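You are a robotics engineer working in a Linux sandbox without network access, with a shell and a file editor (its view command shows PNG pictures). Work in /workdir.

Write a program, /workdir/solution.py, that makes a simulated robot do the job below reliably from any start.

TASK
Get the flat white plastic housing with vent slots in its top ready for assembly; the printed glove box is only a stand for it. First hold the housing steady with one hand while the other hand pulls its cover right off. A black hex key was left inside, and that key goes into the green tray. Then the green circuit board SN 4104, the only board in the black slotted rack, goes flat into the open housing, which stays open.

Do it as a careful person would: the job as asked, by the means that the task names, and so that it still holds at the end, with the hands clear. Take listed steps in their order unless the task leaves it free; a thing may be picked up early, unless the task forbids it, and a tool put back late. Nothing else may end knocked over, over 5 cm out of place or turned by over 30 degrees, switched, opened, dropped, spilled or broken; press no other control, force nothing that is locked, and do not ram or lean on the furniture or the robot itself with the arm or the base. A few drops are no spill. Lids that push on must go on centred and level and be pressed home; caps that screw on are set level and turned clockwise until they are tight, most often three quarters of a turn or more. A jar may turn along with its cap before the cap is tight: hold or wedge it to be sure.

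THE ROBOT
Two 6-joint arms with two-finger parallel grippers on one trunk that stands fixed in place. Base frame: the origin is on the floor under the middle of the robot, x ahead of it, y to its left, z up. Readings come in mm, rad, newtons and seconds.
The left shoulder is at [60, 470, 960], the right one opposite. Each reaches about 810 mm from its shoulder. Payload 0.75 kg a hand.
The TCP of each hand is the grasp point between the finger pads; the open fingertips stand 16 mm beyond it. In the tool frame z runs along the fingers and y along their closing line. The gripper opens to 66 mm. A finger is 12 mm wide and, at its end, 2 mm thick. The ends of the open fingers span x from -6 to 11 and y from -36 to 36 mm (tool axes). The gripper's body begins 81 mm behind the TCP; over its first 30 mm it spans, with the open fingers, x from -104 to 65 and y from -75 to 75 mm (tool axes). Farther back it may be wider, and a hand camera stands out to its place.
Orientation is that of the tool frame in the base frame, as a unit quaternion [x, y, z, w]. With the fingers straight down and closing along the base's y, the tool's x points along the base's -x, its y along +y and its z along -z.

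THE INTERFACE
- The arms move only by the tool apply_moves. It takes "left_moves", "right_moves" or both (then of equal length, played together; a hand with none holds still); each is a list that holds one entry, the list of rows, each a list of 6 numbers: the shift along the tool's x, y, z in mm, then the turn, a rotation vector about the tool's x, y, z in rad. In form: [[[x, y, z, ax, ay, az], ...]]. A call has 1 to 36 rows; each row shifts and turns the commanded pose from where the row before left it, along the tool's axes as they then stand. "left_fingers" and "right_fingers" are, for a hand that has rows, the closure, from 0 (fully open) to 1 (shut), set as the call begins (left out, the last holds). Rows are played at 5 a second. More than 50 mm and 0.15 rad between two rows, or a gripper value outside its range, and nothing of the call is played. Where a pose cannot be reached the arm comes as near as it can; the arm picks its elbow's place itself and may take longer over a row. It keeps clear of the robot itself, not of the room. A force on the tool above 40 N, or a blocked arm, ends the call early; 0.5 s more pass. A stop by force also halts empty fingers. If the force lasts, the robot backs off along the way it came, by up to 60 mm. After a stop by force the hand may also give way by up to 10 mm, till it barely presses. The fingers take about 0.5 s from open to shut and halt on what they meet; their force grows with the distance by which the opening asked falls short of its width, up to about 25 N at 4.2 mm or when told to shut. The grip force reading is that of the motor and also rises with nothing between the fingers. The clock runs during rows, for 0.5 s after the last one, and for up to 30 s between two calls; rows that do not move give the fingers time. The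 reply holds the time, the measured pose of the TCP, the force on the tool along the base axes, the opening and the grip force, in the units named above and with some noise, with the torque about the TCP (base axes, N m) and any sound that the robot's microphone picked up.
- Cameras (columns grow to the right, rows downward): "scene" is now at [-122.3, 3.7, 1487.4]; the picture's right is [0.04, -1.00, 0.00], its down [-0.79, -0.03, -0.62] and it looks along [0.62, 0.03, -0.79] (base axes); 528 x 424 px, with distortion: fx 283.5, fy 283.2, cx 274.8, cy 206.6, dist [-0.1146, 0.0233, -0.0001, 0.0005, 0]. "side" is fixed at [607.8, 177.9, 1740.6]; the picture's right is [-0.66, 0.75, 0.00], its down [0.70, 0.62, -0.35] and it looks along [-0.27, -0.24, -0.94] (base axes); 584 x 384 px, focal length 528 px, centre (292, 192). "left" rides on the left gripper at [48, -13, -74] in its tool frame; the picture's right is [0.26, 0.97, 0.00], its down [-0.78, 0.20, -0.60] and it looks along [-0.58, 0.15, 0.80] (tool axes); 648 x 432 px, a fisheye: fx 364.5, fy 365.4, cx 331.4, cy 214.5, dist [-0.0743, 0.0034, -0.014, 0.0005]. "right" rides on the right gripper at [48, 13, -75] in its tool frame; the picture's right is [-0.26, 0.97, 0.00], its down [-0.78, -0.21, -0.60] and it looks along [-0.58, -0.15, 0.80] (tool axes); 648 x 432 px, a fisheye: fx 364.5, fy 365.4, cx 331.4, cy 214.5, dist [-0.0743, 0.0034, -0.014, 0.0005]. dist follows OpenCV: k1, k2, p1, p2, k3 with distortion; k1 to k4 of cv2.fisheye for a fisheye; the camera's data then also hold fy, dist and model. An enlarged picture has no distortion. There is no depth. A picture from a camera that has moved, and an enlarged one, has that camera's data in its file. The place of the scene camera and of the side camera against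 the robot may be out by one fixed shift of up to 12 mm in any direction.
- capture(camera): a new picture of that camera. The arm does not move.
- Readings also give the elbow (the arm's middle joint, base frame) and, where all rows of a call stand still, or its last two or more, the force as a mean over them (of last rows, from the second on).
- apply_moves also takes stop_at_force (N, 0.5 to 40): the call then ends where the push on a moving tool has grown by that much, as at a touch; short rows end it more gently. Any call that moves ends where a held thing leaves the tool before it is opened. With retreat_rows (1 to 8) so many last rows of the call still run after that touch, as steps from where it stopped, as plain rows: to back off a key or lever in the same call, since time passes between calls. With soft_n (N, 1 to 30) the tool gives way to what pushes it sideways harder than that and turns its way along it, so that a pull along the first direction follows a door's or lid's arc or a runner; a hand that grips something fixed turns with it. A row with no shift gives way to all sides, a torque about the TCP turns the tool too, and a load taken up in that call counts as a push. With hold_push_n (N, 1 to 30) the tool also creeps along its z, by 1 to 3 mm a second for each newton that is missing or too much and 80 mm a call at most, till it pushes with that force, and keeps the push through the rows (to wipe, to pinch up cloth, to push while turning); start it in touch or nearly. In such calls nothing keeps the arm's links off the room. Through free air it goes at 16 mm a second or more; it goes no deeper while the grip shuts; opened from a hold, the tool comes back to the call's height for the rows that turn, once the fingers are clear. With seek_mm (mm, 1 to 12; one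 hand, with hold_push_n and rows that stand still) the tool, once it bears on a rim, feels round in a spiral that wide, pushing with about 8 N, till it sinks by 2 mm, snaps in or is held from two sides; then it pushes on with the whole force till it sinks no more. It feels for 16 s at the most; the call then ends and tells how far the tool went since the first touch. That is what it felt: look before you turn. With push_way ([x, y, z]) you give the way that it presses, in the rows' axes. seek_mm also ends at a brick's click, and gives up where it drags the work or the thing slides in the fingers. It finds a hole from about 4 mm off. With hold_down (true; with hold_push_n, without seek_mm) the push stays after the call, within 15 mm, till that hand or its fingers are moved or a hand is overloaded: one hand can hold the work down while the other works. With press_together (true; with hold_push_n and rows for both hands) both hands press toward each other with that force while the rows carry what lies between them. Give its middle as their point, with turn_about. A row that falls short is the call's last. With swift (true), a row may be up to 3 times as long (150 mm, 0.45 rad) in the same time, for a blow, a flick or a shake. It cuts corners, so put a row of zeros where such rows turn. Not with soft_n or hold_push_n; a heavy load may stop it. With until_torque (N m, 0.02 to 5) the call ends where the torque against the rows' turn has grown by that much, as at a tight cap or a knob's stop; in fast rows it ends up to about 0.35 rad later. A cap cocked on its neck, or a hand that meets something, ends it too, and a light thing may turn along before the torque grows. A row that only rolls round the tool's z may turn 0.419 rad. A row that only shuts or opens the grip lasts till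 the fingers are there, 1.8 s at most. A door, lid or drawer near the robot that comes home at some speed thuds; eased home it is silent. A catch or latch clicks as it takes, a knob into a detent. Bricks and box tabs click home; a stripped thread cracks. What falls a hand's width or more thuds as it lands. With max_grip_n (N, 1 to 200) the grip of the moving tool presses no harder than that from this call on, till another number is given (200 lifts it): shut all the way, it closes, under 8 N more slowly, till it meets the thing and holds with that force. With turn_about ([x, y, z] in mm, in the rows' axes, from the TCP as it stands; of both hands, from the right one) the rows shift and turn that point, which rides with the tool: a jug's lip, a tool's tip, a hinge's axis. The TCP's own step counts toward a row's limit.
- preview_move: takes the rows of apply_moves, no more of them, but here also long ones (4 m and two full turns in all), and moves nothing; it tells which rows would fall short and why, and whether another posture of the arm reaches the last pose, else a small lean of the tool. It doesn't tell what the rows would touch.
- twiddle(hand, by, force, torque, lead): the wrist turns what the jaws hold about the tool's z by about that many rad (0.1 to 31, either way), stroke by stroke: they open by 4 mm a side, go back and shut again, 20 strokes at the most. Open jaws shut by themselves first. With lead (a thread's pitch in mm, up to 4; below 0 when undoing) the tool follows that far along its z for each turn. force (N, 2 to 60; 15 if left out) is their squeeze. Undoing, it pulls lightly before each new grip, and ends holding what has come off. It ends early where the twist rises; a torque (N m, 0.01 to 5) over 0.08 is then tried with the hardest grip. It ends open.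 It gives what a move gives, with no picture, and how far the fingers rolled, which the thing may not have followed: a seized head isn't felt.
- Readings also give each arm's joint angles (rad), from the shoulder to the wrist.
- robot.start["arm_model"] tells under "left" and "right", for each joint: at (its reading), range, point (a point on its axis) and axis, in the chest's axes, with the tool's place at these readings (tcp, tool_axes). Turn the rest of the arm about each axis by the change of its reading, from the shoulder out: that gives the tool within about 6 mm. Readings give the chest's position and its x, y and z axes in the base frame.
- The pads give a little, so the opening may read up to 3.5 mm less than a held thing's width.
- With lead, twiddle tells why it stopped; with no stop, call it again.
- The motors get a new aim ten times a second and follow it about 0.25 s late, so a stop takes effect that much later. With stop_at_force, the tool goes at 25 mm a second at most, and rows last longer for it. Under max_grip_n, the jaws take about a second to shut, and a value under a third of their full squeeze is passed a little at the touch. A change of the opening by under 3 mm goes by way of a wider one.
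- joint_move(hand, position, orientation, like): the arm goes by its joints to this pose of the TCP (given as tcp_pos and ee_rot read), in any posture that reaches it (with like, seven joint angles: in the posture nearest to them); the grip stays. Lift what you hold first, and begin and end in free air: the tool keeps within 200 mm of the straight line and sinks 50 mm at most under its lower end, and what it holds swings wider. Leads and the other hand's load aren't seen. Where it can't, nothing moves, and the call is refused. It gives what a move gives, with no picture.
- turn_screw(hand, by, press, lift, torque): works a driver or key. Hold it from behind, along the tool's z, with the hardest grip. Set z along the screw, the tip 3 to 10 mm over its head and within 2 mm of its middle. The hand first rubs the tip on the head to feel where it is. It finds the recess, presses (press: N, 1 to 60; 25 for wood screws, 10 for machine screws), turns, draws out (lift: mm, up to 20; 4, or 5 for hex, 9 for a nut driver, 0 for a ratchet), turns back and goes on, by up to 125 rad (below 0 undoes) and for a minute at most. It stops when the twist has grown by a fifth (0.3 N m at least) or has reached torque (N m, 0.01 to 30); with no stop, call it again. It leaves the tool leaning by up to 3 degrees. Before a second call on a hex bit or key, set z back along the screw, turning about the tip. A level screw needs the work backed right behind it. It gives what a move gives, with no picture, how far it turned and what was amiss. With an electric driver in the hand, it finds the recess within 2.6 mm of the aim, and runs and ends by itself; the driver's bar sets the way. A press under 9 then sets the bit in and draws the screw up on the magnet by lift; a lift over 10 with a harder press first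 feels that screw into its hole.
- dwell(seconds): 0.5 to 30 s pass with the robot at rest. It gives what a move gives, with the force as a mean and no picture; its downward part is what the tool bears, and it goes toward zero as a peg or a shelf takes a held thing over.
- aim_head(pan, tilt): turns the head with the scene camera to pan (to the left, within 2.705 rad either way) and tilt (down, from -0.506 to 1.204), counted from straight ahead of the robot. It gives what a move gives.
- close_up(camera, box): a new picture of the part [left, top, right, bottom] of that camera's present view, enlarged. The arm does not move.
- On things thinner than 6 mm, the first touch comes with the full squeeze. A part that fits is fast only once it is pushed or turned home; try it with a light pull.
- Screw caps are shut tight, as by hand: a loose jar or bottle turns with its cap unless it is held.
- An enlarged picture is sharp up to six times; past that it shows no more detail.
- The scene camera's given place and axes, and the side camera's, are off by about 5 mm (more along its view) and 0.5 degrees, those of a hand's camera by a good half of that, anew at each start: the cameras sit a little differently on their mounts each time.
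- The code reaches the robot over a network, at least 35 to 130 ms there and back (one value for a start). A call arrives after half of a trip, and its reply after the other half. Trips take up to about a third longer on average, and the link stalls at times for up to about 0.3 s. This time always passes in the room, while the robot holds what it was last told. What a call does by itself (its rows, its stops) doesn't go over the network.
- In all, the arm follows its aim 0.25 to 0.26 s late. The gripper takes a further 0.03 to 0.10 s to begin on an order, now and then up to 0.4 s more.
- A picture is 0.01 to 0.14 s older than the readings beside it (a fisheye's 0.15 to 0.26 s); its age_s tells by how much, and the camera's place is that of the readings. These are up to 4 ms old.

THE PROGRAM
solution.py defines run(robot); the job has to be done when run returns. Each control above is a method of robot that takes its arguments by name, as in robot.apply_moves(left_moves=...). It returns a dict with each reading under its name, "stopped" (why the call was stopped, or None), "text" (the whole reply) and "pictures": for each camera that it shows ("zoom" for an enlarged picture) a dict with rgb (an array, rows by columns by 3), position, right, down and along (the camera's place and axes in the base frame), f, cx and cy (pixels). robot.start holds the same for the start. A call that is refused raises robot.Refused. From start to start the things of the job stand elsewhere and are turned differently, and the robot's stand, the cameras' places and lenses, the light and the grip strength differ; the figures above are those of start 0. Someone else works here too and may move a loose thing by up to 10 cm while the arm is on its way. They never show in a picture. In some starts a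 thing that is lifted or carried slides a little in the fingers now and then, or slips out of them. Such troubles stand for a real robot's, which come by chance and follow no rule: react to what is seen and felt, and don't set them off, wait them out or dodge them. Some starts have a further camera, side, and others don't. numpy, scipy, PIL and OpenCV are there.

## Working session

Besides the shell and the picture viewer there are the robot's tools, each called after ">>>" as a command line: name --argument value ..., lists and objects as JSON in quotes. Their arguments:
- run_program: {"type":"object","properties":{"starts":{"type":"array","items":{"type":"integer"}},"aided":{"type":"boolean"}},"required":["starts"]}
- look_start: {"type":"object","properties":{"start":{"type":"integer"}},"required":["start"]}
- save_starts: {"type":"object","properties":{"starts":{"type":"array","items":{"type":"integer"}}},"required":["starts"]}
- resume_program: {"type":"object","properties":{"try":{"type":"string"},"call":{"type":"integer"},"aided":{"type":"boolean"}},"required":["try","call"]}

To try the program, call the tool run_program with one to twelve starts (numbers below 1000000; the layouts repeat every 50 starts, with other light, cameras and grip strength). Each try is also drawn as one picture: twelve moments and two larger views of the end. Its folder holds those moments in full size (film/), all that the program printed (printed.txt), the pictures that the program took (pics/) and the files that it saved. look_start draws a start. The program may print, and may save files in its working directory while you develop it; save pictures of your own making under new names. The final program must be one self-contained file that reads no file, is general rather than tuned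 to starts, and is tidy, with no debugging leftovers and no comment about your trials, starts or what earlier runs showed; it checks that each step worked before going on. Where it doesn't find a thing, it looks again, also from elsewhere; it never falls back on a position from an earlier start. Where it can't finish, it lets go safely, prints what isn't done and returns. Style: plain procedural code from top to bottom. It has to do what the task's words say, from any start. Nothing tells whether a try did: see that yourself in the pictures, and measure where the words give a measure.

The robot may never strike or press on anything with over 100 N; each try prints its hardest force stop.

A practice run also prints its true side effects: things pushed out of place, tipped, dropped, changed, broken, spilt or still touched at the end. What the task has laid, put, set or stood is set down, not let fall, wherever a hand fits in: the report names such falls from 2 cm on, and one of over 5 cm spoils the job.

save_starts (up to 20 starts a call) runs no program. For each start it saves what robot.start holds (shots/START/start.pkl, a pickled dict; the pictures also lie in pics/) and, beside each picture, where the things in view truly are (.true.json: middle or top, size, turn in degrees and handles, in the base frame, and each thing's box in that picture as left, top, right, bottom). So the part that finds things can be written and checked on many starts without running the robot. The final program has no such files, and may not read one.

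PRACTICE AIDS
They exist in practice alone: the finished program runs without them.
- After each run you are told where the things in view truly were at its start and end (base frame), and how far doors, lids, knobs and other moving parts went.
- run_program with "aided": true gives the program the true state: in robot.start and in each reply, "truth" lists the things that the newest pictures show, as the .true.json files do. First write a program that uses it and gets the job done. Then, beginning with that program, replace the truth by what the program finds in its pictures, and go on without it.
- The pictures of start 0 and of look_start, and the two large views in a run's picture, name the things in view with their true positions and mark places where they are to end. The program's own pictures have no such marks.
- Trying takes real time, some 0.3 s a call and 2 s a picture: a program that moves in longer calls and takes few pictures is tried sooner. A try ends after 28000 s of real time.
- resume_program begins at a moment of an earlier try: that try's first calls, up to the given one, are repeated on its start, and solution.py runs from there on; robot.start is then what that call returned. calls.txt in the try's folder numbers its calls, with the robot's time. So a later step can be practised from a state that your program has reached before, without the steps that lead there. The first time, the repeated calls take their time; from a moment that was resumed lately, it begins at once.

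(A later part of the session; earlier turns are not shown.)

```bash
cd /workdir; cat src/p1.py
```

```text
# ---------------------------------------------------------------- pictures

def project(camera, points):
    x, y, z = at(inv(camera['pose']), np.atleast_2d(points)).T
    k = camera.get('dist')
    if camera.get('model') == 'fisheye':
        radius = np.hypot(x, y) + 1e-9
        angle = np.arctan2(radius, z)
        scale = angle * np.polyval([k[3], k[2], k[1], k[0], 1], np.minimum(angle, 1.2) ** 2) / radius
    else:
        scale = 1 / np.maximum(z, 1e-3)
        if k is not None:
            scale = scale * np.polyval([k[4], k[1], k[0], 1], np.minimum((x * x + y * y) * scale ** 2, 2.5))
    return np.column_stack([camera['cx'] + camera['f'] * x * scale,
                            camera['cy'] + camera.get('fy', camera['f']) * y * scale])


def as_camera(picture):
    axes = np.column_stack([picture['right'], picture['down'], picture['along']])
    return dict(picture, pose=pose(axes, picture['position']), grey=picture['rgb'].astype(np.float32).mean(2))


def placed(name, camera):
    """The camera at its present place; that of a hand follows from the hand's corrected pose."""
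    return dict(camera, pose=hand_pose(name) @ ARMS[name]['mount']) if name in ARMS else camera


def capture(name):
    STATE['lenses'][name] = as_camera(STATE['robot'].capture(camera=name)['pictures'][name])
    return placed(name, STATE['lenses'][name])


def close_up(name, centre, radius):
    """An enlarged picture of what lies within radius of centre, or None if that is out of view."""
    lens = placed(name, STATE['lenses'][name])
    middle = project(lens, centre)[0]
    half = lens['f'] * np.arctan(radius / norm(centre - lens['pose'][:3, 3]))
    size = np.array(lens['rgb'].shape[1::-1])
    box = np.concatenate([np.clip(middle - half, 0, size), np.clip(middle + half, 0, size)])
    if min(box[2:] - box[:2]) < 20:
        return None
    reply = STATE['robot'].close_up(camera=name, box=[int(edge) for edge in box])
    return placed(name, as_camera(reply['pictures']['zoom']))


def plan_view(camera, frame, half, scale, layer='grey'):
    """The picture redrawn on the frame's xy plane, scale pixels to the mm: rows along its x, columns along its y."""
    steps = (np.arange(int(2 * half * scale)) + 0.5) / scale - half
    x, y = np.meshgrid(steps, steps, indexing='ij')
    pixels = project(camera, at(frame, np.column_stack([x.ravel(), y.ravel(), 0 * x.ravel()])))
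    return cv2.remap(camera[layer], np.clip(pixels, -9, 9999).astype(np.float32).reshape(*x.shape, 2), None,
                     cv2.INTER_LINEAR)


def plan_points(frame, half, scale, cells):
    cells = np.atleast_2d(cells)
    return at(frame, np.column_stack([(cells + 0.5) / scale - half, np.zeros(len(cells))]))


def disc(pixels):
    return cv2.getStructuringElement(cv2.MORPH_ELLIPSE, (int(pixels) | 1,) * 2)


# ---------------------------------------------------------------- fitting a thing's edges to a picture

def edge(start, end, bright, step=3.0, trim=0.0):
    """Samples of a straight edge: point, direction, and the side that is brighter."""
    start, end = np.array(start, float), np.array(end, float)
    length, way = norm(end - start), unit(end - start)
    along = np.linspace(trim, length - trim, int((length - 2 * trim) / step) + 2)
    return np.column_stack([start + along[:, None] * way, np.tile([*way, *bright], (len(along), 1))])


def rectangle(x0, x1, y0, y1, z, inside, step, trim):
    """The edges of a rectangle that is brighter (inside 1) or darker (-1) than its surroundings."""
    sides = [([x0, y0, z], [x0, y1, z], X), ([x1, y0, z], [x1, y1, z], -X),
             ([x0, y0, z], [x1, y0, z], Y), ([x0, y1, z], [x1, y1, z], -Y)]
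    return np.vstack([edge(a, b, inside * way, step, min(trim, norm(np.subtract(b, a)) / 2.2)) for a, b, way in sides])


def seek_edges(camera, frame, edges, reach, either=False):
    """Looks across each sample for the strongest step in brightness within reach (mm)."""
    pixels = project(camera, at(frame, edges[:, :3]))
    along = project(camera, at(frame, edges[:, :3] + 0.1 * edges[:, 3:6])) - pixels
    along /= norm(along, axis=1, keepdims=True) + 1e-12
    across = along[:, ::-1] * [-1, 1]
    per_mm = 10 * ((project(camera, at(frame, edges[:, :3] + 0.1 * edges[:, 6:9])) - pixels) * across).sum(1)
    across *= np.sign(per_mm)[:, None]
    span = np.clip(reach * np.abs(per_mm), 1.5, 40)[:, None]
    steps = np.arange(-np.ceil(span.max()) - 2, np.ceil(span.max()) + 2.1, 0.5)
    lines = pixels[:, None] + steps[None, :, None] * across[:, None]
    profile = sum(map_coordinates(camera['grey'], (lines + aside * along[:, None]).T[::-1], order=1, cval=np.nan).T
                  for aside in (-1.5, 0, 1.5)) / 3
    slope = np.nan_to_num(2 * gaussian_filter1d(profile, 1.6, axis=1, order=1))
    slope = np.where(np.reshape(either, (-1, 1)), np.abs(slope), slope)
    peaks = (slope >= np.roll(slope, 1, 1)) & (slope >= np.roll(slope, -1, 1)) & (np.abs(steps) <= span)
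    best = np.clip(np.where(peaks, slope * (1 - 0.5 * (steps / span) ** 2), 0).argmax(1), 1, len(steps) - 2)
    before, top, after = (slope[np.arange(len(edges)), best + i] for i in (-1, 0, 1))
    offset = steps[best] + 0.25 * (before - after) / np.minimum(before - 2 * top + after, -1e-9)
    seen = peaks[np.arange(len(edges)), best] & (top > 1.2) & (np.abs(per_mm) > 0.25)
    return pixels + offset[:, None] * across, across, seen


def fit_pose(camera, frame, points, pixels, across, spread, stiffness):
    """Moves the frame till its points show at the pixels, measured across; stiffness holds back turns and shifts."""
    moved = np.zeros(6)
    for _ in range(6):
        world = at(frame, points)
        shown = project(camera, world)
        miss = ((pixels - shown) * across).sum(1)
        slope = np.column_stack([((project(camera, world + 0.01 * way) - shown) * across).sum(1) * 100
                                 for way in (X, Y, Z)])
        jacobian = np.hstack([np.cross(world - frame[:3, 3], slope), slope])
        weight = 1 / (1 + (miss / spread) ** 2) ** 2
        change = np.linalg.solve(jacobian.T @ (jacobian * weight[:, None]) + np.diag(stiffness),
                                 jacobian.T @ (weight * miss) - stiffness * moved)
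        moved += change
        frame = pose(Rotation.from_rotvec(change[:3]).as_matrix() @ frame[:3, :3], frame[:3, 3] + change[3:])
    return frame, miss


FREE = np.array([30, 30, 30, 1e-3, 1e-3, 1e-3])
HARDLY_TURNED = np.array([1e4, 1e4, 1e4, 0.05, 0.05, 0.05])
LEVEL = np.array([1e9, 1e9, 300, 0.05, 0.05, 0.05])
ON_THE_LEVEL = np.array([1e9, 1e9, 300, 0.05, 0.05, 1e5])
SHIFTED_ONLY = np.array([1e9, 1e9, 1e9, 0.05, 0.05, 1e5])


def fit_edges(camera, frame, edges, reaches, stiffness=FREE, either=False):
    """Refines a pose by its edges. Returns it with the share of the samples in view that lie on an edge."""
    for reach in reaches:
        pixels, across, seen = seek_edges(camera, frame, edges, reach, either)
        if seen.sum() < 12:
            return frame, 0.0
        per_mm = camera['f'] / norm(frame[:3, 3] - camera['pose'][:3, 3])
        frame, miss = fit_pose(camera, frame, edges[seen, :3], pixels[seen], across[seen],
                               max(0.4, 0.25 * reach * per_mm), stiffness)
    in_view = np.all((pixels > 0) & (pixels < camera['grey'].shape[::-1]), axis=1)
    return frame, float((np.abs(miss) < max(1.0, 0.3 * per_mm)).sum() / max(in_view.sum(), 0.4 * len(edges)))


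def contrast(camera, frame, edges, shifts, limit):
    """For each shift of the frame, the mean step in brightness over its edges."""
    sides = []
    for side in (1, -1):
        points = at(frame, edges[:, :3] + side * edges[:, 6:9])[None] + shifts[:, None]
        pixels = project(camera, points.reshape(-1, 3))
        sides.append(map_coordinates(camera['grey'], pixels.T[::-1], order=1, cval=np.nan).reshape(len(shifts), -1))
    return np.clip(np.nan_to_num(sides[0] - sides[1]), -limit / 3, limit).mean(1)


def ridges(view, scale, width):
    """How much brighter each pixel is than the ground beside it, for things narrower than width."""
    grey = cv2.GaussianBlur(view.astype(np.float32).min(2), (0, 0), 0.5 * scale)
    return cv2.morphologyEx(grey, cv2.MORPH_TOPHAT, disc(width * scale))


def match_boxes(camera, plane, half, scale, features, boxes, headings):
    """Where on the plane a pattern of boxes (x0, x1, y0, y1, z, colour) matches the features best: score and pose."""
    layers = cv2.GaussianBlur(features(plan_view(camera, plane, half, scale, 'rgb'), scale), (0, 0), 1.5 * scale)
    sight = at(inv(plane), camera['pose'][:3, 3])
    results = []
    for angle in headings:
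        corners = [np.array([[x0, y0, z], [x0, y1, z], [x1, y1, z], [x1, y0, z]]) @ turn(Z, angle).T
                   - z * sight / sight[2] for x0, x1, y0, y1, z, _ in boxes]
        middle = int((np.abs(corners).max() + 4) * scale)
        pattern = np.zeros((2 * middle + 1, 2 * middle + 1, *layers.shape[2:]), np.uint8)
        for box, points in zip(boxes, corners):
            cv2.fillConvexPoly(pattern, (16 * (points[:, 1::-1] * scale + middle)).astype(np.int32), box[5], shift=4)
        pattern = cv2.GaussianBlur(pattern.astype(np.float32), (0, 0), 1.5 * scale)
        scores = cv2.matchTemplate(layers, pattern, cv2.TM_CCOEFF_NORMED)
        scores[cv2.matchTemplate(layers, pattern, cv2.TM_CCOEFF) < 0.02 * pattern.var() * pattern.size] = 0
        cell = np.add(np.unravel_index(scores.argmax(), scores.shape), middle)
        results.append((scores.max(), pose(plane[:3, :3] @ turn(Z, angle), plan_points(plane, half, scale, cell)[0])))
    return max(results, key=lambda result: result[0])


# ---------------------------------------------------------------- the hand's own fingers

FINGER_EDGES = np.vstack([line for side in (-1, 1) for line in (
    edge([-6.1, side * 33.2, -4], [-17, side * 36.05, -36], [-0.5, -0.8 * side, 0], 2),
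    edge([5.45, side * 36, -3], [10, side * 45.25, -25], [0.7, 0, 0.7], 2),
    edge([-3, side * 32.95, 0], [3, side * 32.95, 0], [0, -0.9 * side, 0.4], 1.5))])


def calibrate_mount(hand, picture):
    """Sets the camera's place on the hand by where the open fingers show. Tells whether they showed well."""
    camera = dict(picture, pose=ARMS[hand]['mount'], grey=60 * np.log(picture['grey'] + 15))
    steps = np.arange(-8, 8.1, 0.8)
    shifts = np.array([[a, b, c] for a in steps for b in steps for c in np.arange(-9, 9.1, 1.5)])
    shifts = shifts @ camera['pose'][:3, :3].T
    fingers = pose(origin=shifts[contrast(camera, pose(), FINGER_EDGES, shifts, 30).argmax()])
    fingers, share = fit_edges(camera, fingers, FINGER_EDGES, (1.5, 1, 0.7), HARDLY_TURNED)
    if share > 0.85:
        ARMS[hand]['mount'] = inv(fingers) @ camera['pose']
    return share > 0.85


# ---------------------------------------------------------------- the cover

HALF_DEPTH, HALF_WIDTH, WALL = 64.0, 71.5, 4.0
TRAY_HALF, TRAY_HEIGHT, TRAY_FLOOR, RACK_HEIGHT = 72.0, 25.0, 4.0, 60.0
RIM_Z, FLOOR_Z, STAND_Z, BENCH_Z = -6.0, -30.0, -34.0, -100.0
SLOT_ENDS = np.array([[x, y, 0] for y in np.arange(-30, 31, 6) for x in (-5, 45)])
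SLOT_EDGES = np.vstack([rectangle(-5, 45, y - 1, y + 1, 0, -1, 6, 2) for y in SLOT_ENDS[::2, 1]])
COVER_EDGES = np.vstack([SLOT_EDGES, rectangle(-63.5, 63.5, -71, 71, -0.7, 1, 4, 6)])


def find_slot_ends(camera, plane, half, scale=2):
    """The ends of eleven evenly spaced thin dark bars on a bright ground, or None."""
    view = cv2.GaussianBlur(plan_view(camera, plane, half, scale), (0, 0), 0.45 * scale)
    ground = cv2.morphologyEx(view, cv2.MORPH_CLOSE, disc(5 * scale))
    for level in (0.06, 0.03, 0.1, 0.015):
        dark = (ground - view > level * ground) & (ground > 90)
        _, labels, stats, _ = cv2.connectedComponentsWithStats(dark.astype(np.uint8))
        bars = []
        for label in np.flatnonzero((stats[:, 4] > 30 * scale ** 2) & (stats[:, 4] < 300 * scale ** 2)):
            cells = np.argwhere(labels == label)
            spread, ways = np.linalg.eigh(np.cov(cells.T / scale))
            way = ways[:, 1] * np.sign(ways[0, 1] + 1e-9)
            along = (cells - cells.mean(0)) @ way
            if 36 < np.ptp(along) / scale < 68 and spread[0] < 2.2:
                bars.append(plan_points(plane, half, scale, cells.mean(0) + np.outer([along.min(), along.max()], way)))
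        for bar in bars:
            way = unit(bar[1] - bar[0])
            offsets = np.mean(bars, 1) - bar.mean(0)
            aside = offsets @ np.cross(plane[:3, 2], way)
            row = np.flatnonzero((np.abs(offsets @ way) < 12) & (aside > -1) & (aside < 78))
            row = row[np.argsort(aside[row])]
            if len(row) == 11 and np.ptp(np.diff(aside[row])) < 2.5:
                return np.array(bars)[row].reshape(-1, 3)
    return None


def find_cover(camera, guess, half=140):
    """The pose of the middle of the cover's top, by its vent slots and outline, or None."""
    ends = None if camera is None else find_slot_ends(camera, guess, half)
    if ends is None:
        return None
    way = unit((ends[1::2] - ends[::2]).mean(0))
    axes = np.column_stack([way, np.cross(guess[:3, 2], way), guess[:3, 2]])
    cover = pose(axes, ends.mean(0) - axes @ SLOT_ENDS.mean(0))
    cover, _ = fit_pose(camera, cover, np.tile(SLOT_ENDS, (2, 1)), np.tile(project(camera, ends), (2, 1)),
                        np.repeat(np.eye(2), len(ends), 0), 1e3, FREE * 10)
    cover, share = fit_edges(camera, cover, SLOT_EDGES, (2, 1.2))
    return fit_edges(camera, cover, COVER_EDGES, (2.5, 1.5, 1))[0] if share > 0.4 else None


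# ---------------------------------------------------------------- the open housing

RIM_EDGES = rectangle(WALL - HALF_DEPTH, HALF_DEPTH - WALL, WALL - HALF_WIDTH, HALF_WIDTH - WALL, RIM_Z, -1, 3, 8)


def find_right_wall(camera, housing, stiffness=ON_THE_LEVEL):
    """The housing's pose by the inner edge of the wall that the pushed cover has laid bare, or None."""
    if camera is None:
        return None
    edges = RIM_EDGES[RIM_EDGES[:, 7] < 0]
    shifts = np.outer(np.arange(-10, 10.1, 0.5), housing[:3, 1])
    housing = shifted(housing, shifts[contrast(camera, housing, edges, shifts, 60).argmax()])
    housing, share = fit_edges(camera, housing, edges, (2.5, 1.5, 1), stiffness + [0, 0, 0, 1e3, 0, 0])
    STATE['dbg'] = share
    return housing if share > 0.35 else None


OUTER_RIM_EDGES = rectangle(0.3 - HALF_DEPTH, HALF_DEPTH - 0.3, 0.3 - HALF_WIDTH, HALF_WIDTH - 0.3, RIM_Z, 1, 3, 8)
RIM_BOXES = [(-HALF_DEPTH, HALF_DEPTH, -HALF_WIDTH, HALF_WIDTH, 0, 200),
             (WALL - HALF_DEPTH, HALF_DEPTH - WALL, WALL - HALF_WIDTH, HALF_WIDTH - WALL, 0, 0)]


def rim_features(view, scale):
    return 8 * np.minimum(ridges(view, scale, 8), 25) * (view.min(2) > 110)


def find_rim(camera, guess, slack, stiffness=FREE):
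    """The open housing's pose by its rim, within slack of the guess, or None."""
    if camera is None:
        return None
    headings = np.arange(-9, 10, 3) if slack < 50 else np.arange(-45, 46, 3)
    edges = np.vstack([RIM_EDGES, OUTER_RIM_EDGES])
    per_mm = camera['f'] / norm(guess[:3, 3] - camera['pose'][:3, 3])
    ridged = dict(camera, grey=rim_features(camera['rgb'], 1.2 * per_mm))
    fits = []
    for rise in (0, -12, 12):
        _, rim = match_boxes(camera, shifted(guess, Z * (RIM_Z + rise)), 105 + slack, 1, rim_features, RIM_BOXES, headings)
        for reaches in ((16, 14, 9, 5), (7, 6, 5, 4), (3,)):
            housing, _ = fit_edges(ridged, shifted(rim, -Z * RIM_Z), edges, reaches, np.maximum(stiffness, HARDLY_TURNED / 10))
            fits.append(fit_edges(camera, housing, edges, (3, 2, 1.5, 1), stiffness))
    for shift in (4 * X, -4 * X, 4 * Y, -4 * Y, 7 * Z, -7 * Z, None):
        housing, share = max(fits, key=lambda fit: fit[1] - tilt(fit[0]) / 150 - abs(fit[0] - guess)[2, 3] / 200)
        if shift is not None:
            fits.append(fit_edges(camera, shifted(housing, shift), edges, (4, 3, 2, 1.5, 1), stiffness))
    STATE['dbg'] = round(share, 2), sum(f[1] > share - 0.02 for f in fits)
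    return housing if share > 0.5 else None


# ---------------------------------------------------------------- the key, the tray and room on the bench

KEY_EDGES = np.vstack([line for side in (-1, 1) for line in (
    edge([-22, 2.7 * side, 0], [55, 2.7 * side, 0], side * Y), edge([2.7 * side - 34, 12, 0], [2.7 * side - 34, 30, 0], side * X, 2))]
    + [edge([58, -1, 0], [58, 1, 0], X, 0.7), edge([-35, 32.5, 0], [-33, 32.5, 0], Y, 0.7)])
KEY_MIDDLE = np.array([10.5, 15, 0])


def fit_key(camera, guess, stiffness=ON_THE_LEVEL):
    """The key's pose within some mm of the guess, or None."""
    if camera is None:
        return None
    steps = np.arange(-8, 8.1, 1.0)
    shifts = np.array([[x, y, 0] for x in steps for y in steps])
    key = shifted(guess, shifts[contrast(camera, guess, KEY_EDGES, shifts, 40).argmax()])
    key, share = fit_edges(dict(camera, grey=camera['rgb'].max(2).astype(np.float32)), key, KEY_EDGES, (4, 3, 2, 1.5), stiffness)
    STATE['dbg'] = share
    return key if share > 0.4 else None


def find_key(camera, floor, within, stiffness=ON_THE_LEVEL):
    """The key's pose, or None. Its origin is on the long arm beside the centre of mass, its x runs to that arm's end."""
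    if camera is None:
        return None
    half, scale = within + 60, 2
    plane = shifted(floor, Z * 2.5)
    view = cv2.GaussianBlur(plan_view(camera, plane, half, scale, 'rgb').max(2).astype(np.float32), (0, 0), 1)
    ground = cv2.morphologyEx(view, cv2.MORPH_CLOSE, disc(14 * scale))
    _, labels, stats, _ = cv2.connectedComponentsWithStats((view < 0.65 * ground).astype(np.uint8))
    for label in np.flatnonzero((stats[:, 4] > 300 * scale ** 2) & (stats[:, 4] < 1500 * scale ** 2)):
        points = (np.argwhere(labels == label) + 0.5) / scale - half
        bands = []
        for angle in range(180):
            aside = points @ turn(Z, angle)[:2, 1]
            counts = np.convolve(np.bincount((2 * (aside - aside.min())).astype(int)), np.ones(14), 'same')
            bands.append((counts.max(), angle, aside.min() + counts.argmax() / 2))
        _, angle, middle = max(bands)
        along, aside = (points @ turn(Z, angle)[:2, :2]).T
        arm = np.abs(aside - middle) < 5
        if np.abs(points.mean(0)).max() < within and 60 < np.ptp(along[arm]) < 125 and 0.5 < arm.mean() < 0.97:
            ahead, left = np.sign(along[arm].mean() - along.mean()), np.sign(aside.mean() - aside[arm].mean())
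            origin = [np.median(along[~arm]) + 34 * ahead, aside[arm].mean(), 0]
            key = fit_key(camera, plane @ pose(turn(Z, angle)) @ pose(np.diag([ahead, left, ahead * left]), origin), stiffness)
            if key is not None:
                return key
    return None


def greenness(view):
    red, green, blue = cv2.GaussianBlur(view.astype(np.float32), (0, 0), 1).transpose(2, 0, 1)
    return (green - np.maximum(red, blue)) / (green + 20)


def find_tray(camera, plane, half):
    """The pose of the middle of the green tray's rim, taken to lie in the plane, or None."""
    if camera is None:
        return None
    green = greenness(plan_view(camera, plane, half, 1, 'rgb')) > 0.2
    green = cv2.morphologyEx(cv2.medianBlur(green.astype(np.uint8), 5), cv2.MORPH_CLOSE, disc(27))
    _, labels, stats, _ = cv2.connectedComponentsWithStats(green)
    for label in 1 + np.argsort(-stats[1:, 4])[:3]:
        middle, size, angle = cv2.minAreaRect(np.argwhere(labels == label))
        STATE['dbg'] = round(size[0]), round(size[1]), int(stats[label, 4])
        if 120 < min(size) and max(size) < 195 and stats[label, 4] > 11000:
            return pose(plane[:3, :3] @ turn(Z, angle), plan_points(plane, half, 1, middle)[0])
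    return None


def bench_room(camera, plane, half, scale):
    """For each cell of the plan view, how far the bare bench reaches round it. The plane's origin is on the bench."""
    view = cv2.GaussianBlur(plan_view(camera, plane, half, scale, 'rgb').astype(np.float32), (0, 0), 2.5 * scale)
    smooth = (cv2.morphologyEx(np.log(view + 20), cv2.MORPH_GRADIENT, disc(3)).max(2) < 0.06) & (view.min(2) > 50)
    _, labels = cv2.connectedComponents(smooth.astype(np.uint8), connectivity=4)
    near = norm(np.indices(smooth.shape) / scale - half, axis=0) < 220
    bench = labels == np.bincount(labels[near & smooth], minlength=2).argmax()
    bench = cv2.morphologyEx(bench.astype(np.uint8), cv2.MORPH_CLOSE, disc(14 * scale))
    return cv2.distanceTransform(np.pad(bench, 1), cv2.DIST_L2, 5)[1:-1, 1:-1] / scale


# ---------------------------------------------------------------- the circuit board

BOARD_DEPTH, BOARD_WIDTH, BOARD_THICKNESS = 55.0, 62.5, 1.6
BOARD_OUTLINE = rectangle(-BOARD_DEPTH, BOARD_DEPTH, -BOARD_WIDTH, BOARD_WIDTH, 0, 1, 4, 9)
SHIELDS = [(-46.1, -15.7, y - 17.06, y + 17.06) for y in (-22, 18.06)]
SHIELD_WINDOWS = [(x, x + 12.05, y, y + 13.9) for x0, _, y0, _ in SHIELDS
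                  for x in (x0 + 2.1, x0 + 16.25) for y in (y0 + 2.1, y0 + 18.1)]
LABEL = (-10.8, -1.6, -40.1, -9.9)
CAN_EDGES = np.array([[x + 3.2 * way[0], y + 3.2 * way[1], 11, *np.cross(Z, way), *-way]
                      for x, y in ((12, 36), (35, 43), (15, -46)) for way in turn(Z[None] * np.arange(8)[:, None], 45) @ X])
BOARD_EDGES = np.vstack([BOARD_OUTLINE, CAN_EDGES, rectangle(*LABEL, 0, 1, 3, 1.5)]
                        + [rectangle(*shield, 3.8, 1, 3, 2) for shield in SHIELDS]
                        + [rectangle(*window, 3.8, -1, 4, 3) for window in SHIELD_WINDOWS])
BOARD_BOXES = ([(*shield, 4, (200, 0)) for shield in SHIELDS] + [(*window, 4, (0, 0)) for window in SHIELD_WINDOWS]
               + [(*LABEL, 0, (150, 0)), (-32, -8, 45, 54, 5, (200, 0)),
                  (3, 19, 7.5, 16.5, 8, (0, 250)), (4.5, 21.5, -10, -2, 8, (0, 250))])


def board_features(view, scale):
    red, green, blue = view.astype(np.float32).transpose(2, 0, 1)
    yellow = np.clip((np.minimum(red, green) - blue) / (green + 30) - 0.15, 0, 0.35) / 0.35
    return np.dstack([2 * np.minimum(ridges(view, scale, 13), 100), 250 * yellow])


def find_board(camera, guess, half, rises=(0,), headings=range(0, 360, 8), stiffness=FREE):
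    """The pose of the middle of the board's top, by its shield frames, label and yellow capacitors, or None."""
    def match(planes, half, scale, headings):
        return max((match_boxes(camera, plane, half, scale, board_features, BOARD_BOXES, headings) for plane in planes),
                   key=lambda result: result[0])

    if camera is None:
        return None
    _, board = match([guess @ pose(origin=Z * rise) for rise in rises], half, 0.8, headings)
    sight = (board[:3, 3] - camera['pose'][:3, 3]) / 30
    score, board = match([shifted(board, step * sight) for step in range(-2, 3)], 90, 1.2, range(-4, 5, 2))
    either = np.arange(len(BOARD_EDGES)) < len(BOARD_OUTLINE)
    fits = []
    for _ in range(12):
        fits.append(fit_edges(camera, board, BOARD_EDGES, (2.5, 2.5, 2, 1.2, 1.2), stiffness, either))
        if fits[-1][1] > 0.8 or stiffness is not FREE:
            break
        leaning = [board @ pose(turn(axis, angle)) for axis in (X, Y) for angle in (-9, 9)]
        better = match([shifted(plane, step * sight) for plane in leaning + [board] for step in (-1, 0, 1)], 85, 1, (-5, 0, 5))
        if better[0] <= score + 0.002:
            break
        score, board = better
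    board, share = max(fits, key=lambda fit: fit[1])
    STATE['dbg'] = round(float(score), 2), round(share, 2), len(fits)
    return board if score > 0.4 and share > 0.3 else None
```

```bash
cd /workdir; cat src/p3.py src/dev.py src/exp.py; cat lg.sh; cat sv.py
```

```text
# ---------------------------------------------------------------- looking round

def set_up(robot):
    STATE.update(robot=robot, reply=robot.start, heard=[], floor=shoulder('left')[2],
                 lenses={name: as_camera(picture) for name, picture in robot.start['pictures'].items()})
    for hand in SIDE:
        joints = read_joints(hand)
        ARMS[hand] = dict(order=joints + JOINT_SAG, aim=joints, way=np.zeros(6, int), stiction=np.zeros(2), loaded=False, closure=0.0,
                          twist=np.eye(3), offset=np.zeros(3), mount=inv(read_pose(hand)) @ STATE['lenses'][hand]['pose'])


def park(hand):
    travel(hand, pose(pointing(0, 90), [230, -560 * SIDE[hand], 1120]))


def calibrate_hand(hand):
    """Looks at the open fingers, from further places if the ground behind them is too dark."""
    park(hand)
    brightest = 0
    for ahead, inward in ((0, 0), (40, -60), (40, 90), (80, 200)):
        move(hand, pose(pointing(0, 90), [230 + ahead, (inward - 560) * SIDE[hand], 1120]), width=OPENING)
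        picture = capture(hand)
        brightest = np.maximum(brightest, picture['grey'])
        if calibrate_mount(hand, dict(picture, grey=brightest)):
            park(hand)
            return
    raise RuntimeError(f'the {hand} camera does not show its fingers')


def survey_housing():
    """Enlarges the brightest patches within reach till one shows the vent slots."""
    plane = pose(origin=[430, 0, shoulder('left')[2] - 60])
    for head_tilt in (0.85, 0.7, 1.0):
        STATE['robot'].aim_head(pan=0.0, tilt=head_tilt)
        whiteness = cv2.blur(plan_view(capture('scene'), plane, 300, 0.25, 'rgb').min(2).astype(np.float32), (24, 24))
        for _ in range(6):
            cell = np.unravel_index(whiteness.argmax(), whiteness.shape)
            guess = pose(origin=plan_points(plane, 300, 0.25, np.array(cell))[0])
            cover = find_cover(close_up('scene', guess[:3, 3], 140), guess)
            if cover is not None:
                return levelled(cover)
            cv2.circle(whiteness, cell[::-1], 28, 0, -1)
    raise RuntimeError('the housing with its vent slots is not in sight')


def scene_close_up(centre, radius):
    """Turns the head to a place and enlarges it."""
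    way = centre - STATE['lenses']['scene']['pose'][:3, 3]
    STATE['robot'].aim_head(pan=float(np.arctan2(way[1], way[0])), tilt=float(np.arctan2(-way[2], norm(way[:2]))))
    capture('scene')
    return close_up('scene', centre, radius)


def survey_tray(housing):
    for aside, half in ((270, 260), (100, 520)):
        plane = shifted(housing, [0, aside, BENCH_Z + TRAY_HEIGHT / 2])
        tray = find_tray(scene_close_up(plane[:3, 3], half), plane, half)
        if tray is not None:
            return shifted(tray, Z * TRAY_HEIGHT / 2)
    raise RuntimeError('the green tray is not in sight')


def survey_board(housing):
    """The board's pose by the scene camera, looked for ever more widely on the right hand's side, or None."""
    for ahead, aside, half in ((30, -290, 280), (0, -100, 280), (0, -480, 280)):
        plane = shifted(housing, [ahead, aside, BENCH_Z + RACK_HEIGHT / 2])
        camera = scene_close_up(plane[:3, 3], half)
        board = find_board(camera, plane, half + 30)
        if board is not None:
            return board, camera
    raise RuntimeError('the circuit board is not in sight')


def view_poses(hand, axes, target, floor):
    """Hand poses with these axes, above floor, from which the camera sees the target past the fingers."""
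    for aside in (0, -14, 14, -26, 26):
        for ahead in (17, 10, 26, 36):
            for distance in (200, 170, 150, 230, 260):
                sight = axes @ unit([-np.tan(np.radians(ahead)), np.tan(np.radians(aside - 7 * SIDE[hand])), 1])
                view = pose(axes, target - distance * sight - axes @ ARMS[hand]['mount'][:3, 3])
                if view[2, 3] > floor:
                    yield view


def go_to_view(hand, axes, target, floor, width=OPENING, load=NOTHING):
    for reach in (570, FULL_REACH - 6):
        view = first_reachable(hand, view_poses(hand, axes[:3, :3], target, floor), reach)
        if view is not None:
            return travel(hand, view, width, load)
    raise RuntimeError(f'the {hand} hand cannot get a view of {target.round()}')


def level_by(hand, seen, height=None, known_heading=None):
    """Corrects the hand's readings by a thing that lies level. Returns the thing's pose after that."""
    arm, tip = ARMS[hand], hand_pose(hand)[:3, 3]
    axes = turn(Z, heading(seen) if known_heading is None else known_heading)
    origin = tip + axes @ seen[:3, :3].T @ (seen[:3, 3] - tip)
    arm['twist'] = axes @ seen[:3, :3].T @ arm['twist']
    if height is not None:
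        arm['offset'] = arm['offset'] + Z * (height - origin[2])
        origin[2] = height
    return pose(axes, origin)


def wall_axes(pitch, lean):
    """Fingers astride a wall that runs along x, dipping by pitch in its plane and leaning across it; camera on top."""
    return turn(X, lean) @ pointing(0, pitch, 180)


def lowest_corner(axes):
    return 4.85 * abs(axes[2, 0])


def housing_boxes(housing, margin=3):
    """The open housing's walls and its stand, as boxes."""
    x, y = HALF_DEPTH + margin, HALF_WIDTH + margin
    thick, top = WALL + 2 * margin, RIM_Z + margin
    return [(housing, -x, thick - x, -y, y, top), (housing, x - thick, x, -y, y, top),
            (housing, -x, x, -y, thick - y, top), (housing, -x, x, y - thick, y, top),
            (housing, -x - 20, x + 20, -y - 70, y + 70, STAND_Z + 2)]


import sys, pickle, traceback, time
np.set_printoptions(precision=1,suppress=True,linewidth=220)
TRUTH={}; SAVED=[]
def upd(r):
    for t in r.get('truth',[]): TRUTH[t['name']]=t
def tr(*names):
    return ' '.join(f"{n.split()[-1]}:{[int(v) for v in TRUTH[n]['centre']]}/{TRUTH[n]['yaw']:.0f}/{TRUTH[n]['tilt']}" for n in names if n in TRUTH)
def fmt(T): return None if T is None else f'{T[:3,3]} h{heading(T):.1f} t{tilt(T):.1f}'
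WATCH=['board housing','housing cover']
class Spy:
    def __init__(s,r): s.r=r; s.start=r.start; s.Refused=r.Refused; s.n=0; upd(r.start)
    def __getattr__(s,name):
        def f(**k):
            r=getattr(s.r,name)(**k); s.n+=1; upd(r)
            if name in('capture','close_up'): print(f'#{s.n}',name,k)
            return r
        return f
_drive=drive
JL=[]
def drive(hand,path,width=None,pressing=False,rest=1):
    q0=read_joints(hand); o0=ARMS[hand]['order'].copy()
    n=len(STATE['heard']); ok=_drive(hand,path,width,pressing,rest); r=STATE['reply']
    span=norm(at(read_pose(hand),-WRIST_TO_TIP)-shoulder(hand))
    print(f"#{STATE['robot'].n} {r['time_s']:.0f}s {hand[0]}{'P' if pressing else ''} n{len(path)} {tip(hand)} lag{forward(hand,ARMS[hand]['aim'])[:3,3]-read_pose(hand)[:3,3]} d{span:.0f} F{norm(r[hand+'_force']):.0f} op{opening(hand)}/{r[hand+'_finger_force']:.0f}",tr(*WATCH),*STATE['heard'][n:],(r['stopped'] or '')[:90],'REACH' if 'out of reach' in r['text'] else '')
    JL.append(dict(hand=hand,raw=np.delete(r[hand+'_joint angles'],2),q0=q0,o0=o0,q=read_joints(hand),o=ARMS[hand]['order'].copy(),aim=ARMS[hand]['aim'].copy(),way=ARMS[hand]['way'].copy(),n=len(path),p=pressing,ok=ok))
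    return ok
def keep(tag,camera,**k):
    SAVED.append(dict(tag=tag,cam={a:b for a,b in camera.items() if a!='grey'},truth=dict(TRUTH),hands={h:hand_pose(h) for h in ARMS},**k))
def _wrap(name):
    f=globals()[name]
    def g(camera,*a,**k):
        r=f(camera,*a,**k)
        if camera is not None:
            T=r if isinstance(r,np.ndarray) and r.shape==(4,4) else None
            print('  ',len(SAVED),name,fmt(T) if T is not None else r,str(STATE.pop('dbg',''))[:60].replace('np.float32','').replace('np.float64','')); keep(name,camera,seen=T,args=a,result=r)
        return r
    globals()[name]=g
for _n in [n for n in list(globals()) if (n.startswith('find_') or n=='fit_key') and n not in ('find_slot_ends',)]: _wrap(_n)
_run=run
def run(robot):
    out=sys.stdout; sys.stdout=open('log.txt','w'); t=time.time()
    try: _run(Spy(robot))
    except Exception: traceback.print_exc(file=sys.stdout); print(traceback.format_exc()[-150:],file=out)
    finally:
        print('real time',time.time()-t); sys.stdout.close(); sys.stdout=out; pickle.dump(SAVED,open('saved.pkl','wb')); pickle.dump(JL,open('jl.pkl','wb'))


def run(robot):
    set_up(robot)
    for hand in SIDE: calibrate_hand(hand)
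    housing=open_housing(survey_housing())
    WATCH[1]='hex key'
    housing=move_key(housing)
    WATCH[1]='circuit board'
    move_board(housing)
    keep('end',scene_close_up(housing[:3,3]+Y*130,250))
#!/bin/bash
d=$(ls -d /workdir/runs/*_start$1 | tail -1); grep -v "close_up\|capture" $d/log.txt | sed 's/housing:/H/; s/cover:/C/; s/board:/B/; s/key:/K/; s/, /,/g; s/  */ /g; s/\[ /[/g; s/ \]/]/g' | cut -c1-${2:-170}
import sys,pickle
from core import *
from mos import mos
def load(run): 
    L=pickle.load(open(f'/workdir/runs/{run}/saved.pkl','rb'))
    for e in L: e['cam']['grey']=e['cam']['rgb'].astype(np.float32).mean(2)
    return L
def draw(c,T=None,E=None,col=(255,0,0),im=None):
    im=np.ascontiguousarray(c['rgb'].copy()) if im is None else im
    if T is not None:
        for u in project(c,at(T,E[:,:3])): 
            if abs(u).max()<5000: cv2.circle(im,(int(round(u[0])),int(round(u[1]))),1,col,-1)
    return im
if __name__=='__main__':
    L=load(sys.argv[1]); print([(i,e['tag']) for i,e in enumerate(L)])
    L=[L[int(i)] for i in sys.argv[4:]] or L
    mos([draw(e['cam'],e.get('seen',e.get('guess')),e.get('E',COVER_EDGES)) for e in L],int(sys.argv[2]),'a.png',float(sys.argv[3]))
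```

```bash
cd /workdir; sed -n 1,250p src/p4.py
```

```text
# ---------------------------------------------------------------- taking the cover off

BRACE_AXES = pointing(-90, 33, 180)
SLIDE = 20


def look_at_cover(hand, axes, guess, known_heading=None):
    """The cover's pose as the hand sees it with these axes. Looks till the correction to the hand is small."""
    cover, radius = None, 110
    for _ in range(5):
        go_to_view(hand, axes, at(guess, [10, 0, 0]), guess[2, 3] + 45)
        seen = find_cover(close_up(hand, guess[:3, 3], radius), guess, radius + 30)
        if seen is None:
            radius = 220
            continue
        cover = level_by(hand, seen, STATE.get('top'), known_heading)
        STATE.update(top=cover[2, 3], floor=cover[2, 3] + 35)
        if radius == 110 and tilt(inv(cover) @ seen) < 1 and norm(cover[:2, 3] - guess[:2, 3]) < 25:
            break
        guess, radius, known_heading = cover, 110, None
    if cover is None:
        raise RuntimeError(f'the {hand} camera does not find the cover')
    return cover


def brace(housing):
    """Sets both left fingertips against the housing's left wall, under the cover. Returns their place."""
    target = housing @ pose(BRACE_AXES, [0, HALF_WIDTH + 3, STAND_Z + 7.5])
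    move('left', shifted(target, [0, 18, 22]), width=56)
    move('left', shifted(target, [0, 8, 1]), 10, 2.5)
    move('left', target, 5, [3, 1.5, 1.5])
    return target[:3, 3]


def withdraw_brace():
    shift_hand('left', [0, 38, 4], 10)
    shift_hand('left', [0, 10, 70])


def push_axes(housing):
    options = [housing @ pose(wall_axes(pitch, lean), [0, -HALF_WIDTH - 10, 0])
               for lean in (0, 8, 16, 24, 32) for pitch in (80, 70, 60, 50, 45)]
    for reach in (535, 555, 580):
        option = first_reachable('right', options, reach, [25 * Y])
        if option is not None:
            return option[:3, :3]
    raise RuntimeError('the housing is out of reach')


def push_cover(housing, axes, braced, height, width=12):
    """Pushes the cover's right edge with a fingertip, height above the rim. Tells whether the fingertip got on."""
    side = axes[:, 1] * np.sign(axes[1, 1])
    touch = pose(axes, at(housing, [0, -HALF_WIDTH, RIM_Z + height + lowest_corner(axes)]) - side * (width / 2 + 2.5))
    move('right', shifted(touch, [0, -16, 25]), width=width)
    move('right', shifted(touch, [0, -12, 0]), 8, [4, 3, 1.5])
    move('right', shifted(touch, [0, -3, 0]), 4, [3, 2, 0.9])
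    outward = unit((touch[:3, 3] - shoulder('right')) * [1, 1, 0])
    yielding = unit(Y - 0.7 * outward * outward[1])
    for _ in range(16):
        advance = tip('right') - touch[:3, 3]
        if advance[1] > 9 or lag('right')[1] > 22:
            break
        nudge('right', 2.5 * yielding - X * np.clip(0.6 * advance[0], -1.5, 1.5))
        given = (tip('left') - braced) * [1, 1, 0]
        if norm(given) > 1.2:
            nudge('left', np.clip(-0.7 * given, -2, 2))
    got_on = (tip('right') - touch[:3, 3])[1] > 9
    move('left', pose(aimed_pose('left'), braced), 5)
    if got_on:
        move('right', shifted(touch, [0, SLIDE, 0]), 3, [6, 2.5, 6])
    shift_hand('right', [0, -4, 0])
    shift_hand('right', [0, -3, 50])
    return got_on


def wall_grip(housing, depth=13):
    options = [housing @ pose(wall_axes(pitch, lean), [-25, WALL / 2 - HALF_WIDTH, RIM_Z - depth])
               for lean, pitch in ((0, 80), (0, 70), (0, 60), (3, 60), (4, 52), (5, 45), (5, 40))]
    for reach in (550, 570, 590):
        grip = first_reachable('right', options, reach, [25 * Z])
        if grip is not None:
            return shifted(grip, Z * lowest_corner(grip))
    raise RuntimeError("the housing's wall is out of reach")


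def loosen_cover(housing):
    """Unlatches the cover against the left hand and slides it aside. Returns the housing as the right hand sees it."""
    height, known_heading = 2.5, heading(housing)
    for _ in range(5):
        seen_left = look_at_cover('left', housing[:3, :3] @ BRACE_AXES, housing, known_heading)
        braced = brace(seen_left)
        axes = push_axes(seen_left)
        housing = look_at_cover('right', axes, seen_left, known_heading)
        known_heading = None
        got_on = push_cover(housing, axes, braced, height)
        cover = look_at_cover('right', wall_grip(housing), shifted(housing, Y * SLIDE * got_on))
        bare = find_right_wall(close_up('right', housing[:3, 3], 110), housing)
        if bare is not None and (inv(bare) @ cover)[1, 3] > 10:
            return bare, cover
        height += -2 if got_on else 2
        withdraw_brace()
        park('right')
    raise RuntimeError('the cover does not come loose')


def hold_housing(housing):
    """Pinches the bare right wall, after a look from close by. Returns the housing's pose."""
    for _ in range(4):
        travel('right', shifted(wall_grip(housing), Z * 36), 12)
        seen = find_right_wall(close_up('right', at(housing, [-10, -HALF_WIDTH, RIM_Z]), 60), housing, SHIFTED_ONLY)
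        housing = housing if seen is None else seen
        grip = wall_grip(housing)
        move('right', shifted(grip, Z * 22), 8, [4, 1.2, 3])
        move('right', grip, 5)
        if tip('right')[2] < grip[2, 3] + 8 and 0.3 < set_fingers('right', 0) < WALL + 3:
            return housing
        set_fingers('right', 12)
        shift_hand('right', Z * 25)
    raise RuntimeError("the right hand gets no hold of the housing's wall")


def cover_rest(spot, azimuth, roll, depth, slope, pitch, width, back=0):
    """The left hand's pose under the near edge of the cover, whose far edge is on the bench and which slopes so."""
    axes, way, length = pointing(azimuth, pitch, roll), turn(Z, azimuth) @ X, 2 * HALF_WIDTH - depth
    edge_place = spot + way * (HALF_WIDTH - back) + turn(Z, azimuth) @ turn(Y, slope) @ [-length, 0, 0] + 2 * Z
    return pose(axes, edge_place + axes[:, 1] * np.sign(axes[2, 1]) * width / 2)


def choose_cover_spot(tray, roll, half=380, scale=0.5):
    """A bare place on the bench, and the way the hand has to point, for laying the cover down."""
    plane = pose(origin=tray[:3, 3] - Z * TRAY_HEIGHT)
    room = bench_room(scene_close_up(plane[:3, 3] + 100 * Y, half), plane, half, scale)
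    cells = np.argwhere(room[::5, ::5] > 98) * 5
    spots = plan_points(plane, half, scale, cells)
    costs = norm(spots - plane[:3, 3], axis=1) - 4 * np.minimum(room[tuple(cells.T)], 125)
    for least_room in (50, 0):
        for index in np.argsort(costs):
            for azimuth in (-90, -75, -60, -45, -30, -15, 0):
                behind = cells[index] - 170 * scale * turn(Z, azimuth)[:2, 0]
                rests = [shifted(cover_rest(spots[index], azimuth, roll, 15, 32, 32, 3), Z * 70),
                         cover_rest(spots[index], azimuth, roll, 15, 0, 50, 60, 35)]
                if map_coordinates(room, behind[:, None], order=0)[0] >= least_room and strain('left', *rests) < 50:
                    return spots[index], azimuth
    raise RuntimeError('there is no room on the bench for the cover')


def pinch_cover(cover, depth, roll):
    """Grips the cover's overhang with the left hand. Returns the hand's pose, or None if it got no hold."""
    pinch = cover @ pose(pointing(-90, 8, roll), [0, HALF_WIDTH - depth, -3])
    travel('left', shifted(pinch, [0, depth + 30, 50]), width=30)
    move('left', shifted(pinch, [0, depth + 12, 0]), 12, 3)
    move('left', pinch, 6, 3)
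    if 2.5 < set_fingers('left', 0) < 9:
        return pinch
    set_fingers('left', 30)
    withdraw_brace()
    return None


def lay_cover(spot, azimuth, roll, depth):
    """Sets the far edge on the bench, then lowers the near edge on the lower finger and draws that out."""
    corners = np.array([[x, 0, z] for x in (-HALF_DEPTH, HALF_DEPTH) for z in (0, 2 * HALF_WIDTH - depth)])
    touch = cover_rest(spot, azimuth, roll, depth, 32, 32, 3)
    travel('left', pose(pointing(azimuth, 12, roll), touch[:3, 3] + Z * 75), load=corners, step=15)
    move('left', shifted(touch, Z * 25), 12, 3)
    move('left', touch, 5)
    for width in (14, 30, 60):
        set_fingers('left', width, 2)
    press_to('left', cover_rest(spot, azimuth, roll, depth, 12, 42, 60), 6)
    press_to('left', cover_rest(spot, azimuth, roll, depth, 1, 50, 60, 6), 5)
    press_to('left', cover_rest(spot, azimuth, roll, depth, 0.5, 50, 60, 35), 4)
    shift_hand('left', Z * 120, 25)


def release_housing(housing):
    """Draws the housing a little toward the arm that would otherwise have to stretch, and lets it go."""
    right, left = (norm((housing[:3, 3] - shoulder(hand))[:2]) for hand in ('right', 'left'))
    shift = (np.clip(right - 630, 0, 36) * unit([-0.45, -0.9, 0]) if right > left
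             else np.clip(left - 640, 0, 36) * unit([-0.45, 0.9, 0]))
    if norm(shift) > 5:
        press_to('right', shifted(hand_pose('right'), shift), 4)
    set_fingers('right', 14)
    shift_hand('right', Z * 50, 10)
    park('right')
    return shifted(housing, shift)


def open_housing(housing, roll=90):
    """Takes the cover off the held housing and lays it on the bench. Returns the housing's pose."""
    housing, cover = loosen_cover(housing)
    depth = min((inv(housing) @ cover)[1, 3] - 4, 20)
    housing = hold_housing(housing)
    withdraw_brace()
    park('left')
    spot, azimuth = choose_cover_spot(survey_tray(housing), roll)
    for _ in range(3):
        cover = look_at_cover('left', BRACE_AXES, cover)
        pinch = pinch_cover(cover, depth, roll)
        if pinch is not None:
            break
    else:
        raise RuntimeError('the left hand gets no hold of the cover')
    for pull, step in (([0, 25, 8], 5), ([0, 60, 45], 8), ([0, 150, 55], 15)):
        move('left', shifted(pinch, pull), step)
    lay_cover(spot, azimuth, roll, depth)
    return release_housing(housing)


# ---------------------------------------------------------------- the hex key

def look_at_housing(hand, axes, guess):
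    """The open housing's pose as the hand sees it with these axes, and the picture."""
    housing, slack = None, 20
    for _ in range(4):
        go_to_view(hand, axes, at(guess, [0, 0, -15]), guess[2, 3] + 40)
        camera = close_up(hand, guess[:3, 3], 90 + slack)
        seen = find_rim(camera, guess, slack)
        if seen is None:
            slack = 110
            continue
        housing = level_by(hand, seen, STATE['top'])
        if slack == 20 and tilt(seen) < 1.5:
            break
        guess, slack = housing, 20
    if housing is None:
        raise RuntimeError(f'the {hand} camera does not find the open housing')
    return housing, placed(hand, camera)


KEY_GRIPS = [((x, 0, 0), 0, abs(x) / 3) for x in (0, 12, -14, 26, 40)] + [((-34, 24, 0), 1, 20)]


def key_grip(key, boxes):
    """The easiest pose for the left hand astride an arm of the key and clear of the boxes, and the opening for it."""
    options = sorted((doubt + 1.5 * abs(skew) + ((pitch - 75) / 6) ** 2 + 2 * abs(lean) + 2 * (20 - width),
                      place, axis, back + skew, pitch, lean, width) for place, axis, doubt in KEY_GRIPS
                     for back in (0, 180) for skew in (0, 10, -10, 20, -20) for lean in (0, 10, -10)
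                     for pitch in (45, 52, 60, 70, 80, 90, 100, 110, 120, 130) for width in (20, 14))
    best, least = None, np.inf
    for cost, place, axis, azimuth, pitch, lean, width in options:
        if cost > least:
            break
        arm = key[:3, axis]
        axes = turn(arm, lean) @ pointing(np.degrees(np.arctan2(arm[1], arm[0])) + azimuth, pitch, 180)
        grip = pose(axes, at(key, place) + Z * (lowest_corner(axes) + abs(axes[2, 1]) * width / 2 - 2.5))
        cost += 15 * intrusion(at(grip, hand_points(width)), boxes)
        cost += (strain('left', grip, shifted(grip, Z * 70)) / 10) ** 2 if cost < least else 0
        best, least = ((grip, width), cost) if cost < least else (best, least)
```

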